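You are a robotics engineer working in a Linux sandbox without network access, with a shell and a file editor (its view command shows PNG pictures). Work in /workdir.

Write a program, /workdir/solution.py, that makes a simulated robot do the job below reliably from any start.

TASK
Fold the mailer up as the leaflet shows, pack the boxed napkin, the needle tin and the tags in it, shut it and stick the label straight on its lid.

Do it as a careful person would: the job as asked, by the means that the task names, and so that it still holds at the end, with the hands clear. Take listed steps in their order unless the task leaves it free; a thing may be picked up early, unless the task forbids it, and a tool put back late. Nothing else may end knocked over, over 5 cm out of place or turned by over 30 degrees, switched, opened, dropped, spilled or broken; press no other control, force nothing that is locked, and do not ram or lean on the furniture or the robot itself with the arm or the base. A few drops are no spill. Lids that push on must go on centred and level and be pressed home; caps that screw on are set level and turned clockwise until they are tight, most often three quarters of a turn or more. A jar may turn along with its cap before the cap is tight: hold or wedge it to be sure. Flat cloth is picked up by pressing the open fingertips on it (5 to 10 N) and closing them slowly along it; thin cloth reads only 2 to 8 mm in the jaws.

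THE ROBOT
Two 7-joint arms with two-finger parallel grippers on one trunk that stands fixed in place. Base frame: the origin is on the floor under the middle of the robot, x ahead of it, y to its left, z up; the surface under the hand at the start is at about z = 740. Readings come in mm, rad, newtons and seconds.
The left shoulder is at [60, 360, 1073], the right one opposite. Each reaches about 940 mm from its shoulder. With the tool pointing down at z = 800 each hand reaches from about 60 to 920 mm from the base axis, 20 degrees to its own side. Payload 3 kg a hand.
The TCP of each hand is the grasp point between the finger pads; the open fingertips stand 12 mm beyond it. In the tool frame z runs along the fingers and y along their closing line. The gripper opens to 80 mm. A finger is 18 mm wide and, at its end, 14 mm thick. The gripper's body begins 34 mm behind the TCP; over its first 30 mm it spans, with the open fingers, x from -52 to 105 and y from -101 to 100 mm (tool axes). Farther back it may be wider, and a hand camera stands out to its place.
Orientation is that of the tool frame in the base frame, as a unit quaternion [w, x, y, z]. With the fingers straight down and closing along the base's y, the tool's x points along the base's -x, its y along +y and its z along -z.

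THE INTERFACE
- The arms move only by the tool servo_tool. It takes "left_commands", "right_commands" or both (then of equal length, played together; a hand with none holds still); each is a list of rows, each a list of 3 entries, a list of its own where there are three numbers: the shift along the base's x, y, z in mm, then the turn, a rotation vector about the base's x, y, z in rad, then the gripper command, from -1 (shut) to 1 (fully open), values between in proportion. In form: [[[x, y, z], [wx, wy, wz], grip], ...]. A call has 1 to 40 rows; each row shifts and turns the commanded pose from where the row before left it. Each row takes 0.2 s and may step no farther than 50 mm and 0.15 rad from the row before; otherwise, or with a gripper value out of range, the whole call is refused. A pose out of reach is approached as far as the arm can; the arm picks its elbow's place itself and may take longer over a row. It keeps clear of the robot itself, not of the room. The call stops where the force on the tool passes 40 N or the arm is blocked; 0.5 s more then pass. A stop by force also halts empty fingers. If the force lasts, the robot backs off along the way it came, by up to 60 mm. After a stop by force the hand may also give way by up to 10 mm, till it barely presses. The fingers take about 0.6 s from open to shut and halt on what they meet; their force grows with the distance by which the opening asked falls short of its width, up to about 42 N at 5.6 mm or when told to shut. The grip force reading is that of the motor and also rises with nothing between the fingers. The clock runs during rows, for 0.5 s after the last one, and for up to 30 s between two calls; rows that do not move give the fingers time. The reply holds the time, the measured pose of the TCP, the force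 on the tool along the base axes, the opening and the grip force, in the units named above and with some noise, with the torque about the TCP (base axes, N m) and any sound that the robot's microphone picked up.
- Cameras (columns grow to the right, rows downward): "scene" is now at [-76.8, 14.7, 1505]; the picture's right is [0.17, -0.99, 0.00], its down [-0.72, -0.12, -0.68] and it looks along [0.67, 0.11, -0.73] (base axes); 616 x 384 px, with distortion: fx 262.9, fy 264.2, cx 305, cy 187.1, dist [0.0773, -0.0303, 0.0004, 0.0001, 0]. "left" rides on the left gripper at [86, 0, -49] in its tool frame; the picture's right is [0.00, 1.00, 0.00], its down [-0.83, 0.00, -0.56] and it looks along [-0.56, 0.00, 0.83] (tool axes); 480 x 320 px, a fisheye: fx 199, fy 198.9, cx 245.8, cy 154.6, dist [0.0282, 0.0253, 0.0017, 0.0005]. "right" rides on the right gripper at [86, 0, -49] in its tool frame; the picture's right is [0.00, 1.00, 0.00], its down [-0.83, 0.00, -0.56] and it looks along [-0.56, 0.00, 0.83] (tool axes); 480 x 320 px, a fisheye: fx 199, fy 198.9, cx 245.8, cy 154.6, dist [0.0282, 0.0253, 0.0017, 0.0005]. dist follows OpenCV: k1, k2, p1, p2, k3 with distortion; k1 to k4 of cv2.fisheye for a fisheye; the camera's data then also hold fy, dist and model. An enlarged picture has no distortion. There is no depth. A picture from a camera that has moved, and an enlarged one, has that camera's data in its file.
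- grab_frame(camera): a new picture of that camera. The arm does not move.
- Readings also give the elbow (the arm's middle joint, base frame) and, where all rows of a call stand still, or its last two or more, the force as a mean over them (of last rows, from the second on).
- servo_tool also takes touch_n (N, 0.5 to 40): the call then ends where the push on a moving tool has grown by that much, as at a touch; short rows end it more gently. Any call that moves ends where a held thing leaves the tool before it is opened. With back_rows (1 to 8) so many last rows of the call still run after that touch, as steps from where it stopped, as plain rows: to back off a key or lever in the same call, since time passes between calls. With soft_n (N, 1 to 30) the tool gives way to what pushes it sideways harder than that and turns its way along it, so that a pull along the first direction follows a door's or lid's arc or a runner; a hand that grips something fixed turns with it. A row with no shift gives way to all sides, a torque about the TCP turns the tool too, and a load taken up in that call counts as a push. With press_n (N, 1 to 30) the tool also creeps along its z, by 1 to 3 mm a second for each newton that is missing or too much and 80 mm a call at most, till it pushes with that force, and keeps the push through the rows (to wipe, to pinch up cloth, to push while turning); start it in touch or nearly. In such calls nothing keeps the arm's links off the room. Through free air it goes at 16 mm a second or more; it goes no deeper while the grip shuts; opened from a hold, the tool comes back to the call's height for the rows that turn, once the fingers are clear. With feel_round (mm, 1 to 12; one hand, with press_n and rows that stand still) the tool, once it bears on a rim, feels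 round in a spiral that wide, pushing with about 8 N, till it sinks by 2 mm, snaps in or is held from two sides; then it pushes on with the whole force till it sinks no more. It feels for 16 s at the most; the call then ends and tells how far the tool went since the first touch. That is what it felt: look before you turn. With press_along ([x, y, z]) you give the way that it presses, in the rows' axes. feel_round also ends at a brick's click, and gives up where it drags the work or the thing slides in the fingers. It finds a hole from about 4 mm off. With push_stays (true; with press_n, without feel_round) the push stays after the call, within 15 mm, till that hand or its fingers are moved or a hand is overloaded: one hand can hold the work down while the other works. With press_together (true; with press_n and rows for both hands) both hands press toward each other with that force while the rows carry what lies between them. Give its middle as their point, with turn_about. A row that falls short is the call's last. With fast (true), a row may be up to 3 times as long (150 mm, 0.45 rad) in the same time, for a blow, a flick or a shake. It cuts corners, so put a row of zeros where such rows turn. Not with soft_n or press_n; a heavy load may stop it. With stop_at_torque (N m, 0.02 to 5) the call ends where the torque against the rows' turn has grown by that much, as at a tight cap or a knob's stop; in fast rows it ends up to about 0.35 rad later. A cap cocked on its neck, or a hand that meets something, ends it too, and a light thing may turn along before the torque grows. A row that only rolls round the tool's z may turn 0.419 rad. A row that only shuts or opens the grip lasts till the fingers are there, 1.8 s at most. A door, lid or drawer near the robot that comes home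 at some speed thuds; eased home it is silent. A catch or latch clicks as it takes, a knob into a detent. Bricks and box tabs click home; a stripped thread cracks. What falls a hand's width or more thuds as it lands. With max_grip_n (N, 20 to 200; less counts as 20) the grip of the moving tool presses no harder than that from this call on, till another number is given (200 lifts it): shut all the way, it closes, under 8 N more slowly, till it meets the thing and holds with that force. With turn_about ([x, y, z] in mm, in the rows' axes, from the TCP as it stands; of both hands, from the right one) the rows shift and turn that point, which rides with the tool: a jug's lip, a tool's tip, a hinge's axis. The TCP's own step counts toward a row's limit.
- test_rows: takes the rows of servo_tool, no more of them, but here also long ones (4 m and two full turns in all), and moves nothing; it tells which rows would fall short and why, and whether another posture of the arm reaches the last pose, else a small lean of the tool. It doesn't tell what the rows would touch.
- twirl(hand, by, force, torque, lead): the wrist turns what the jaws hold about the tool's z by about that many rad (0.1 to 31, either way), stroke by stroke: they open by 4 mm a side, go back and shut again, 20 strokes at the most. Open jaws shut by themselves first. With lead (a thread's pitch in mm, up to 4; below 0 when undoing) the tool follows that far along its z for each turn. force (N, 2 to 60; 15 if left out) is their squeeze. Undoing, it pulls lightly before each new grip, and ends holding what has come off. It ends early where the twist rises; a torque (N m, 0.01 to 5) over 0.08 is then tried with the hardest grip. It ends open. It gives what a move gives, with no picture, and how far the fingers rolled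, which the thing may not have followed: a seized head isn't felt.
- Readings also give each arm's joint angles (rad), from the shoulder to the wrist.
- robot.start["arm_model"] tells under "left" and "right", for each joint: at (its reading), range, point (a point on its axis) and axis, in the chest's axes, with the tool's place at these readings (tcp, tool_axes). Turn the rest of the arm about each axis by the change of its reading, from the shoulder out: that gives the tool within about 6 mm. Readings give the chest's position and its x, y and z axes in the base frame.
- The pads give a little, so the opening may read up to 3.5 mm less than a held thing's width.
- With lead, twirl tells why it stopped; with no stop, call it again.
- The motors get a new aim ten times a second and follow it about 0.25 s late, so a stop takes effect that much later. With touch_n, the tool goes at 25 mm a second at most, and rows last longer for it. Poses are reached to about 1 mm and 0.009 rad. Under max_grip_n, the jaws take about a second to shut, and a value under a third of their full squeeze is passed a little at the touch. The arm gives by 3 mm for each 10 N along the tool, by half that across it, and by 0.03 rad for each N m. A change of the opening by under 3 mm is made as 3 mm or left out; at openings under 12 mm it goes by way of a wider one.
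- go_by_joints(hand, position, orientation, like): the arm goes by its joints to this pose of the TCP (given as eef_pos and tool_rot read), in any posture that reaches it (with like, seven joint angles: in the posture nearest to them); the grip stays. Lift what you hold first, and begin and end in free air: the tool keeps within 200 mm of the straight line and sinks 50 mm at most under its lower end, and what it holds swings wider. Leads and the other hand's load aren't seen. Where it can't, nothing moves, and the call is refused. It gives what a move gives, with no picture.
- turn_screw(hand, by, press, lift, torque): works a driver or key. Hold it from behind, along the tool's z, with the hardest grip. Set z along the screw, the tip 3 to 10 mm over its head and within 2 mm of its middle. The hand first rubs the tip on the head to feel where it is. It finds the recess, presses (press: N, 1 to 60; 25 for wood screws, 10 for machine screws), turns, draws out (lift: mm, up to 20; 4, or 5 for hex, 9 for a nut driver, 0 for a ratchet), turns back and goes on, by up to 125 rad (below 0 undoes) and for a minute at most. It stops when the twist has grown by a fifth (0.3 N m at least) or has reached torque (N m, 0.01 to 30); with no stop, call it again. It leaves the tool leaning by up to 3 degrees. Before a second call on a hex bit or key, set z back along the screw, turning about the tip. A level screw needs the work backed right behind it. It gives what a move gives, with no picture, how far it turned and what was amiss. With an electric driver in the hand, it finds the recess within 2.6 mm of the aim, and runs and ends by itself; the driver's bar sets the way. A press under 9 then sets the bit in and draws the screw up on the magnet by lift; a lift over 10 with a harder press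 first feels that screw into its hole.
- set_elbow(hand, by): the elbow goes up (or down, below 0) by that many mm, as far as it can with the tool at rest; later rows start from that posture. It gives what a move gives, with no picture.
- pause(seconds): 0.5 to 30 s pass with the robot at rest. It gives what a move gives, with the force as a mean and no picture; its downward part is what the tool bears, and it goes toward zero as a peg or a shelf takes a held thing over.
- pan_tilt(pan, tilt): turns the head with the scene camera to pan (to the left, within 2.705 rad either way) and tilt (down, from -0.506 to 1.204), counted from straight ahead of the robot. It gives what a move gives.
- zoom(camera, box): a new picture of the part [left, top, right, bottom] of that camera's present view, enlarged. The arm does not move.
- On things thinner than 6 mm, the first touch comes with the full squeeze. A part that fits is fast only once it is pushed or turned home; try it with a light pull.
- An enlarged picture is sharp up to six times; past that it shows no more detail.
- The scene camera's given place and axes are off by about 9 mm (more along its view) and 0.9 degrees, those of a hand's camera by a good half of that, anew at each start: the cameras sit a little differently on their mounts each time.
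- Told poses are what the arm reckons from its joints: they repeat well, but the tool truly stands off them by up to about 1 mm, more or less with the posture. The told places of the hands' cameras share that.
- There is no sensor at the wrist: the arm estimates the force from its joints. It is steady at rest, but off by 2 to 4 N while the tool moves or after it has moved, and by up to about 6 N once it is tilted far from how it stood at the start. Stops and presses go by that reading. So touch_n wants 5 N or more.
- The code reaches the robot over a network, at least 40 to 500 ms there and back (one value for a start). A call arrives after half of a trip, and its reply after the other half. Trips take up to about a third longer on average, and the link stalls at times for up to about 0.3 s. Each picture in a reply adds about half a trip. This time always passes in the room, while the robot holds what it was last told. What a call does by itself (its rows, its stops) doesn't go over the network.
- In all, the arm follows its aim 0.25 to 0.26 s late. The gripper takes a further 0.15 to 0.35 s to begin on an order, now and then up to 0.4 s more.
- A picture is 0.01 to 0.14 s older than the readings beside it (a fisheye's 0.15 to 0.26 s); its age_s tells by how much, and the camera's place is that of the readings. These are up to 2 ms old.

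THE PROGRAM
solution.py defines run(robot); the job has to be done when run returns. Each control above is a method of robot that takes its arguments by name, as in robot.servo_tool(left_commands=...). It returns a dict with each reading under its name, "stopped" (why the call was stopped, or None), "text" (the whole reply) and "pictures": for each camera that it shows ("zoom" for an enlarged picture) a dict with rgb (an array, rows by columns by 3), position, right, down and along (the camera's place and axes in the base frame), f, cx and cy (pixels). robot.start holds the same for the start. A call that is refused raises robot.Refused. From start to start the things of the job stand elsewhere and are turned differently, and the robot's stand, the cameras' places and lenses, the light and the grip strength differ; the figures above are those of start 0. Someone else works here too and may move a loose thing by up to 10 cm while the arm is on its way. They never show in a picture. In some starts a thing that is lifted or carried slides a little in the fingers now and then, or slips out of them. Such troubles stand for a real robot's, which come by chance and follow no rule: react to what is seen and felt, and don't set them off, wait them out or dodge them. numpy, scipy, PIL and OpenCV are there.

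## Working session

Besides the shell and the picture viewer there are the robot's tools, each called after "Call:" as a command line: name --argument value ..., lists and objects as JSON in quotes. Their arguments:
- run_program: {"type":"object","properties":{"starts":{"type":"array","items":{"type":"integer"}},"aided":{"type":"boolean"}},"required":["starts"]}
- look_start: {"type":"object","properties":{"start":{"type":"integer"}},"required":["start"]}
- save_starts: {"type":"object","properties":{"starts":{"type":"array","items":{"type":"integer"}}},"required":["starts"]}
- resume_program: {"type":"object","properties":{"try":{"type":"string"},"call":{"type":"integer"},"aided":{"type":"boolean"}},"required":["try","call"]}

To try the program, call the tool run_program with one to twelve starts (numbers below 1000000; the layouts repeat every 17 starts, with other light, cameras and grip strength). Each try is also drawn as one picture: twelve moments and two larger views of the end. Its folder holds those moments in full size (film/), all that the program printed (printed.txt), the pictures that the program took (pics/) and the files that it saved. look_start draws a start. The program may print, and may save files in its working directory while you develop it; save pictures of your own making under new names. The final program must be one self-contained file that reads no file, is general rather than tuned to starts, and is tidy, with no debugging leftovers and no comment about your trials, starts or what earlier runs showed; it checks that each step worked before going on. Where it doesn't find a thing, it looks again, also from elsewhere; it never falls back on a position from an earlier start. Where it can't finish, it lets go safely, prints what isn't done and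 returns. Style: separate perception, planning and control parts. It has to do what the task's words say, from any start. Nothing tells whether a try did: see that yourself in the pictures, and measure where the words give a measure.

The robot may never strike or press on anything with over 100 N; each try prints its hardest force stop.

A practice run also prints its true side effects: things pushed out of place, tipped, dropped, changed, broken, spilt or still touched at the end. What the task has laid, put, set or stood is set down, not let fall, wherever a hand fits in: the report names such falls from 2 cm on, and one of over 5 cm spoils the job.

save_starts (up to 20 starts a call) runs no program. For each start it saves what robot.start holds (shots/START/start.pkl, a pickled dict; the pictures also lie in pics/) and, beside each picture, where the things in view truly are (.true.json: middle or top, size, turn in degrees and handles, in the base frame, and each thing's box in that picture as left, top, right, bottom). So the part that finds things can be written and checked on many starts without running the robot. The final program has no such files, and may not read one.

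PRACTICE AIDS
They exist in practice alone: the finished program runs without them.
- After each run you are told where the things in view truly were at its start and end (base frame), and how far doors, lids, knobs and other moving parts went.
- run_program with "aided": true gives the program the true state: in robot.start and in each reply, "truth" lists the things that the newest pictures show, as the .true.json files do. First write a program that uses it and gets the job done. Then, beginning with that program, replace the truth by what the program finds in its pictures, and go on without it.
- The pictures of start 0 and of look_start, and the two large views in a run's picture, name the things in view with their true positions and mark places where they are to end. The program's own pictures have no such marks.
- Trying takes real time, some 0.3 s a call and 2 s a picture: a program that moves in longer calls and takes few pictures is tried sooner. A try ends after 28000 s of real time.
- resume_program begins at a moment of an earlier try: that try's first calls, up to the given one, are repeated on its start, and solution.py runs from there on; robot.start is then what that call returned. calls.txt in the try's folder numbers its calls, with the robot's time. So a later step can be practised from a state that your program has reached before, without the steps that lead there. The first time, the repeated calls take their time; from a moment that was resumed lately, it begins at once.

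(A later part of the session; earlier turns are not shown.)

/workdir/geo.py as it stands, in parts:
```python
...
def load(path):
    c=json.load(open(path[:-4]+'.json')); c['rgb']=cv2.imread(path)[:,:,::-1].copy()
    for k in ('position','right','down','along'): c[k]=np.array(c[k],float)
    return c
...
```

Call:
resume_program --try "066_start13" --call 202 --aided true

```text
start 13: the program ran to its end; ended at 701 s after 29 calls; force stops 0; side effects: none; picture: runs/067_start13/film.png
truly, at the start (base frame, mm): mailer middle [556.0, 215.0, 741.0], turned -70.0 degrees; boxed napkin middle [547.0, -271.0, 754.0], turned -108.0 degrees; mailer inside top [559.0, 216.0, 743.0], turned -70.0 degrees; needle tin middle [488.0, -198.0, 754.0], turned -115.0 degrees; tags middle [455.0, -288.0, 754.0], turned -106.0 degrees; label middle [636.0, -304.0, 821.0], turned -110.0 degrees; label feeder middle [679.0, -319.0, 783.0], turned -110.0 degrees; mailer back wall middle [635.0, 243.0, 741.0], turned to -0.0 degrees (shut 90.0, open 0.0); order board middle [589.0, -286.0, 743.0], turned -110.0 degrees; mailer right outer wall middle [596.0, 101.0, 741.0], turned to -0.0 degrees (shut 90.0, open 0.0); mailer front wall middle [477.0, 186.0, 741.0], turned to 0.0 degrees (shut 90.0, open 0.0); mailer right back ear middle [669.0, 141.0, 741.0], turned to 0.0 degrees (shut 90.0, open 0.0); mailer right front ear middle [514.0, 86.0, 741.0], turned to -0.0 degrees (shut 90.0, open 0.0); mailer right wall top middle [608.0, 67.0, 741.0], turned to -0.0 degrees (shut 90.0, open 0.0); mailer right inner wall middle [620.0, 34.0, 741.0], turned to -0.0 degrees (shut 90.0, open 0.0); mailer left outer wall middle [515.0, 329.0, 741.0],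 turned to -0.0 degrees (shut 90.0, open 0.0)
truly, at the end (base frame, mm): mailer middle [503.0, 216.0, 741.0], turned -90.0 degrees; boxed napkin middle [547.0, -271.0, 754.0], turned -108.0 degrees; mailer inside top [507.0, 216.0, 743.0], turned -90.0 degrees; needle tin middle [488.0, -198.0, 754.0], turned -115.0 degrees; tags middle [455.0, -288.0, 754.0], turned -106.0 degrees; label middle [636.0, -304.0, 821.0], turned -110.0 degrees; mailer left wall top middle [502.0, 301.0, 806.0], turned to 93.0 degrees (shut 90.0, open 0.0); mailer left inner wall middle [502.0, 297.0, 775.0], turned to 86.4 degrees (shut 90.0, open 0.0); mailer left outer wall middle [502.0, 304.0, 774.0], turned to 89.6 degrees (shut 90.0, open 0.0); mailer left back ear middle [532.0, 301.0, 773.0], turned to 89.4 degrees (shut 90.0, open 0.0); mailer left front ear middle [474.0, 301.0, 772.0], turned to 89.5 degrees (shut 90.0, open 0.0); mailer left lid wing middle [604.0, 294.0, 831.0], turned to 89.2 degrees (shut 90.0, open 0.0); mailer right wall top middle [504.0, 131.0, 807.0], turned to 77.9 degrees (shut 90.0, open 0.0); mailer right front ear middle [475.0, 131.0, 772.0], turned to 89.5 degrees (shut 90.0, open 0.0); mailer back wall middle [555.0, 216.0, 774.0], turned to 89.2 degrees (shut 90.0, open 0.0); mailer right inner wall middle [504.0, 135.0, 776.0], turned to 101.4 degrees (shut 90.0, open 0.0)
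truly, parts that move: mailer back wall turns from 90 (shut) to 0 (open) degrees: -0 at the start, -0 to 89.2 on the way, 89.2 at the end; mailer right outer wall turns from 90 (shut) to 0 (open) degrees: -0 at the start, -0 to 90.4 on the way, 89.7 at the end; mailer front wall turns from 90 (shut) to 0 (open) degrees: 0 at the start, 0 to 91.2 on the way, 90.6 at the end; mailer right back ear turns from 90 (shut) to 0 (open) degrees: 0 at the start, 0 to 0 on the way, 0 at the end; mailer right front ear turns from 90 (shut) to 0 (open) degrees: -0 at the start, -0 to 95.4 on the way, 89.5 at the end; mailer right wall top turns from 90 (shut) to 0 (open) degrees: -0 at the start, -0 to 79 on the way, 77.9 at the end; mailer right inner wall turns from 90 (shut) to 0 (open) degrees: -0 at the start, -0 to 128.3 on the way, 101.4 at the end; mailer left outer wall turns from 90 (shut) to 0 (open) degrees: -0 at the start, -0 to 90.4 on the way, 89.6 at the end
| l lag(1,0,1) F(3,-1,2) w3 | B=88 F=91 lI=32 lO=56 lT=2 lW=90 lbe=90 lfe=95 rI=101 rO=90 rT=78 rfe=90 M(0,1,2) y-89 t0
off      t=656 | l lag(1,0,0) F(0,0,-1) w40 | B=88 F=91 lI=17 lO=49 lW=90 lbe=90 lfe=95 rI=101 rO=90 rT=78 rfe=90 M(0,1,2) y-89 t0
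behind   t=658 | l lag(0,0,0) F(0,1,1) w62 | B=88 F=91 Lid=-86 lI=17 lO=48 lbe=90 lfe=95 rI=101 rO=90 rT=78 rfe=90 M(0,1,2) y-89 t0
32       t=664 | l lag(0,0,0) F(1,-2,1) w62 | B=88 F=91 lI=79 lO=90 lT=7 lW=90 lbe=90 lfe=95 rI=101 rO=90 rT=78 rfe=90 M(0,2,1) y-90 t0
down     t=668 | l lag(0,-1,1) F(-1,0,4) w45 | B=88 F=91 lI=128 lO=90 lT=8 lW=90 lbe=90 lfe=95 rI=101 rO=90 rT=78 rfe=90 M(0,2,1) y-90 t0
== mark side_l t=669.3 B=88 F=91 lI=128 lO=90 lT=8 lW=90 lbe=90 lfe=95 rI=101 rO=90 rT=78 rfe=90 M(0,2,1) y-90 t0
15       t=672 | l lag(1,-2,0) F(3,1,2) w16 | B=88 F=91 lI=129 lO=90 lT=38 lW=90 lbe=90 lfe=90 rI=101 rO=90 rT=78 rfe=90 M(0,0,2) y-90 t0
65 2     t=676 | l lag(0,0,7) F(1,-3,18) w16 | B=88 F=91 lI=126 lO=90 lT=44 lW=90 lbe=90 lfe=90 rI=101 rO=90 rT=78 rfe=90 M(0,0,1) y-90 t0
    ! ['stopped in row 3 (left hand): the held thing left the tool; the commanded pose is now the measured one']
65 -9    t=684 | l lag(1,0,4) F(5,-4,10) w16 | B=89 F=90 lI=102 lO=90 lT=78 lW=90 lbe=90 lfe=90 rI=101 rO=90 rT=78 rfe=90 M(-1,0,1) y-90 t0
    ! ['heard: click']
62 -9    t=685 | l lag(1,1,6) F(4,-6,17) w16 | B=89 F=90 lI=95 lO=90 lT=85 lW=90 lbe=90 lfe=90 rI=101 rO=90 rT=78 rfe=90 M(-1,0,1) y-90 t0
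59 -9    t=686 | l lag(2,1,8) F(4,-4,20) w16 | B=89 F=90 lI=86 lO=90 lT=95 lW=91 lbe=90 lfe=90 rI=101 rO=90 rT=78 rfe=90 M(-1,0,1) y-90 t0
56 -9    t=688 | l lag(2,1,11) F(3,-6,28) w16 | B=89 F=90 lI=86 lO=90 lT=95 lW=91 lbe=90 lfe=90 rI=101 rO=90 rT=78 rfe=90 M(-1,0,1) y-90 t0
53 -9    t=690 | l lag(2,1,14) F(2,-9,35) w16 | B=89 F=90 lI=86 lO=90 lT=95 lW=91 lbe=90 lfe=90 rI=101 rO=90 rT=78 rfe=90 M(-1,0,1) y-90 t0
up       t=692 | l lag(-1,0,-1) F(2,1,-1) w16 | B=89 F=90 lI=86 lO=90 lT=94 lW=89 lbe=90 lfe=90 rI=101 rO=90 rT=78 rfe=90 M(-1,0,2) y-89 t0
free     t=695 | l lag(0,0,0) F(1,0,-1) w26 | B=89 F=90 lI=86 lO=90 lT=93 lW=89 lbe=89 lfe=90 rI=101 rO=90 rT=78 rfe=90 M(0,0,2) y-90 t0
let go   t=699 | r lag(1,0,-1) F(-3,1,0) w40 | B=89 F=91 lI=86 lO=90 lT=93 lW=89 lbe=89 lfe=90 rI=101 rO=90 rT=78 rfe=90 M(0,0,1) y-90 t0
== mark lock_l t=700.0 B=89 F=91 lI=86 lO=90 lT=93 lW=89 lbe=89 lfe=90 rI=101 rO=90 rT=78 rfe=90 M(0,0,1) y-90 t0
  snap : B=89 lI=86 lO=90 lT=93 lW=89 lbe=89 lfe=90 rI=101 rT=78 rfe=90 M(0,0,1) y-90 t0
```

```bash
cd /workdir; grep pause runs/067_start13/calls.txt | tail -1; cat > items.py <<'E'
import json,glob,numpy as np
for s in range(17):
    T={}
    for f in glob.glob(f'/workdir/shots/{s}/pics/*.true.json'):
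        J=json.load(open(f))
        for t in (J if isinstance(J,list) else J['things']): T[t['name']]=t
    b=T.get('order board')
    if not b: print(s,'no board',[k for k in T if 'mailer' not in k]); continue
    a=np.radians(b['yaw']); R=np.array([[np.cos(a),np.sin(a)],[-np.sin(a),np.cos(a)]])
    o=f"{s:2d} board({b['centre'][0]:.0f},{b['centre'][1]:.0f},{b['yaw']:.0f})"
    for n in ('boxed napkin','needle tin','tags','label','label feeder'):
        if n in T:
            p=R@(np.array(T[n]['centre'][:2])-b['centre'][:2]); o+=f" {n.split()[-1][:4]}({p[0]:.0f},{p[1]:.0f},{(T[n]['yaw']-b['yaw']+180)%360-180:.0f})"
    print(o)
    if s==13: print({n:{k:v for k,v in T[n].items() if k not in('box','name')} for n in T if 'mailer' not in n})
E
python3 items.py; ls shots/13/pics
```

```text
229 700.0 s pause
0 no board ['boxed napkin', 'needle tin', 'tags', 'label', 'label feeder']
 1 board(551,-154,-54) napk(-1,-45,2) tin(-49,-125,-5) tags(47,-126,4) labe(1,50,0) feed(1,96,0)
 2 board(700,-154,177) napk(0,-45,2) tin(-47,-126,-5) tags(49,-125,4) labe(-1,50,0) feed(-1,96,0)
3 no board ['boxed napkin', 'needle tin', 'tags', 'label']
4 no board ['boxed napkin', 'needle tin', 'tags', 'label', 'label feeder']
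 5 board(551,-236,-141) napk(-0,-45,2) tin(-47,-125,-5) tags(48,-125,4) labe(-0,50,0) feed(-1,96,0)
 6 board(598,-171,-175) napk(1,-45,2) tin(-47,-125,-5) tags(49,-125,4) labe(0,51,0) feed(-1,96,0)
7 no board ['boxed napkin', 'needle tin', 'tags', 'label']
 8 board(638,-143,97) napk(-0,-44,2) tin(-49,-125,-5) tags(47,-125,4) labe(-1,50,0) feed(-0,96,0)
9 no board ['boxed napkin', 'needle tin', 'tags', 'label', 'label feeder']
10 no board ['boxed napkin', 'needle tin', 'tags', 'label', 'label feeder']
11 board(604,-288,-90) napk(-0,-45,2) tin(-48,-125,-5) tags(48,-125,4) labe(0,50,0) feed(1,96,0)
12 board(622,-250,178) napk(-0,-45,2) tin(-49,-125,-5) tags(47,-125,4) labe(-1,50,0) feed(-0,96,0)
13 board(589,-286,-110) napk(0,-45,2) tin(-48,-125,-5) tags(48,-125,4) labe(1,50,0) feed(0,96,0)
{'boxed napkin': {'centre': [547.0, -271.0, 754.0], 'size': [120.0, 50.0, 16.0], 'yaw': -108.0, 'tilt': 0, 'foot_top_z': [746.0, 762.0]}, 'needle tin': {'centre': [488.0, -198.0, 754.0], 'size': [55.0, 33.0, 16.0], 'yaw': -115.0, 'tilt': 0, 'foot_top_z': [746.0, 762.0]}, 'tags': {'centre': [455.0, -288.0, 754.0], 'size': [55.0, 38.0, 16.0], 'yaw': -106.0, 'tilt': 0, 'foot_top_z': [746.0, 762.0]}, 'label': {'centre': [636.0, -304.0, 821.0], 'size': [50.0, 75.0, 0.0], 'yaw': -110.0, 'tilt': 0, 'foot_top_z': [820.0, 822.0]}, 'label feeder': {'centre': [679.0, -319.0, 783.0], 'size': [120.0, 118.0, 75.0], 'yaw': -110.0, 'tilt': 0, 'foot_top_z': [746.0, 821.0]}, 'order board': {'centre': [589.0, -286.0, 743.0], 'size': [190.0, 320.0, 6.0], 'yaw': -110.0, 'tilt': 0, 'foot_top_z': [740.0, 746.0]}}
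14 board(755,-110,19) napk(1,-45,2) tin(-48,-125,-5) tags(48,-124,4) labe(0,51,0) feed(0,96,0)
15 no board ['boxed napkin', 'needle tin', 'tags', 'label', 'label feeder']
16 board(529,-148,-115) napk(-0,-44,2) tin(-49,-124,-5) tags(47,-125,4) labe(0,51,0) feed(0,96,0)
000_left.json
000_left.png
000_left.true.json
000_right.json
000_right.png
000_right.true.json
000_scene.json
000_scene.png
000_scene.true.json
```

```bash
cd /workdir; ls
```

```text
__pycache__
c.py
fitk.py
gap.py
geo.py
items.py
layouts.py
lib.py
model.py
ops.py
pics
place1.py
runs
sheet.py
shots
show.sh
solution.py
start0
state
view
```

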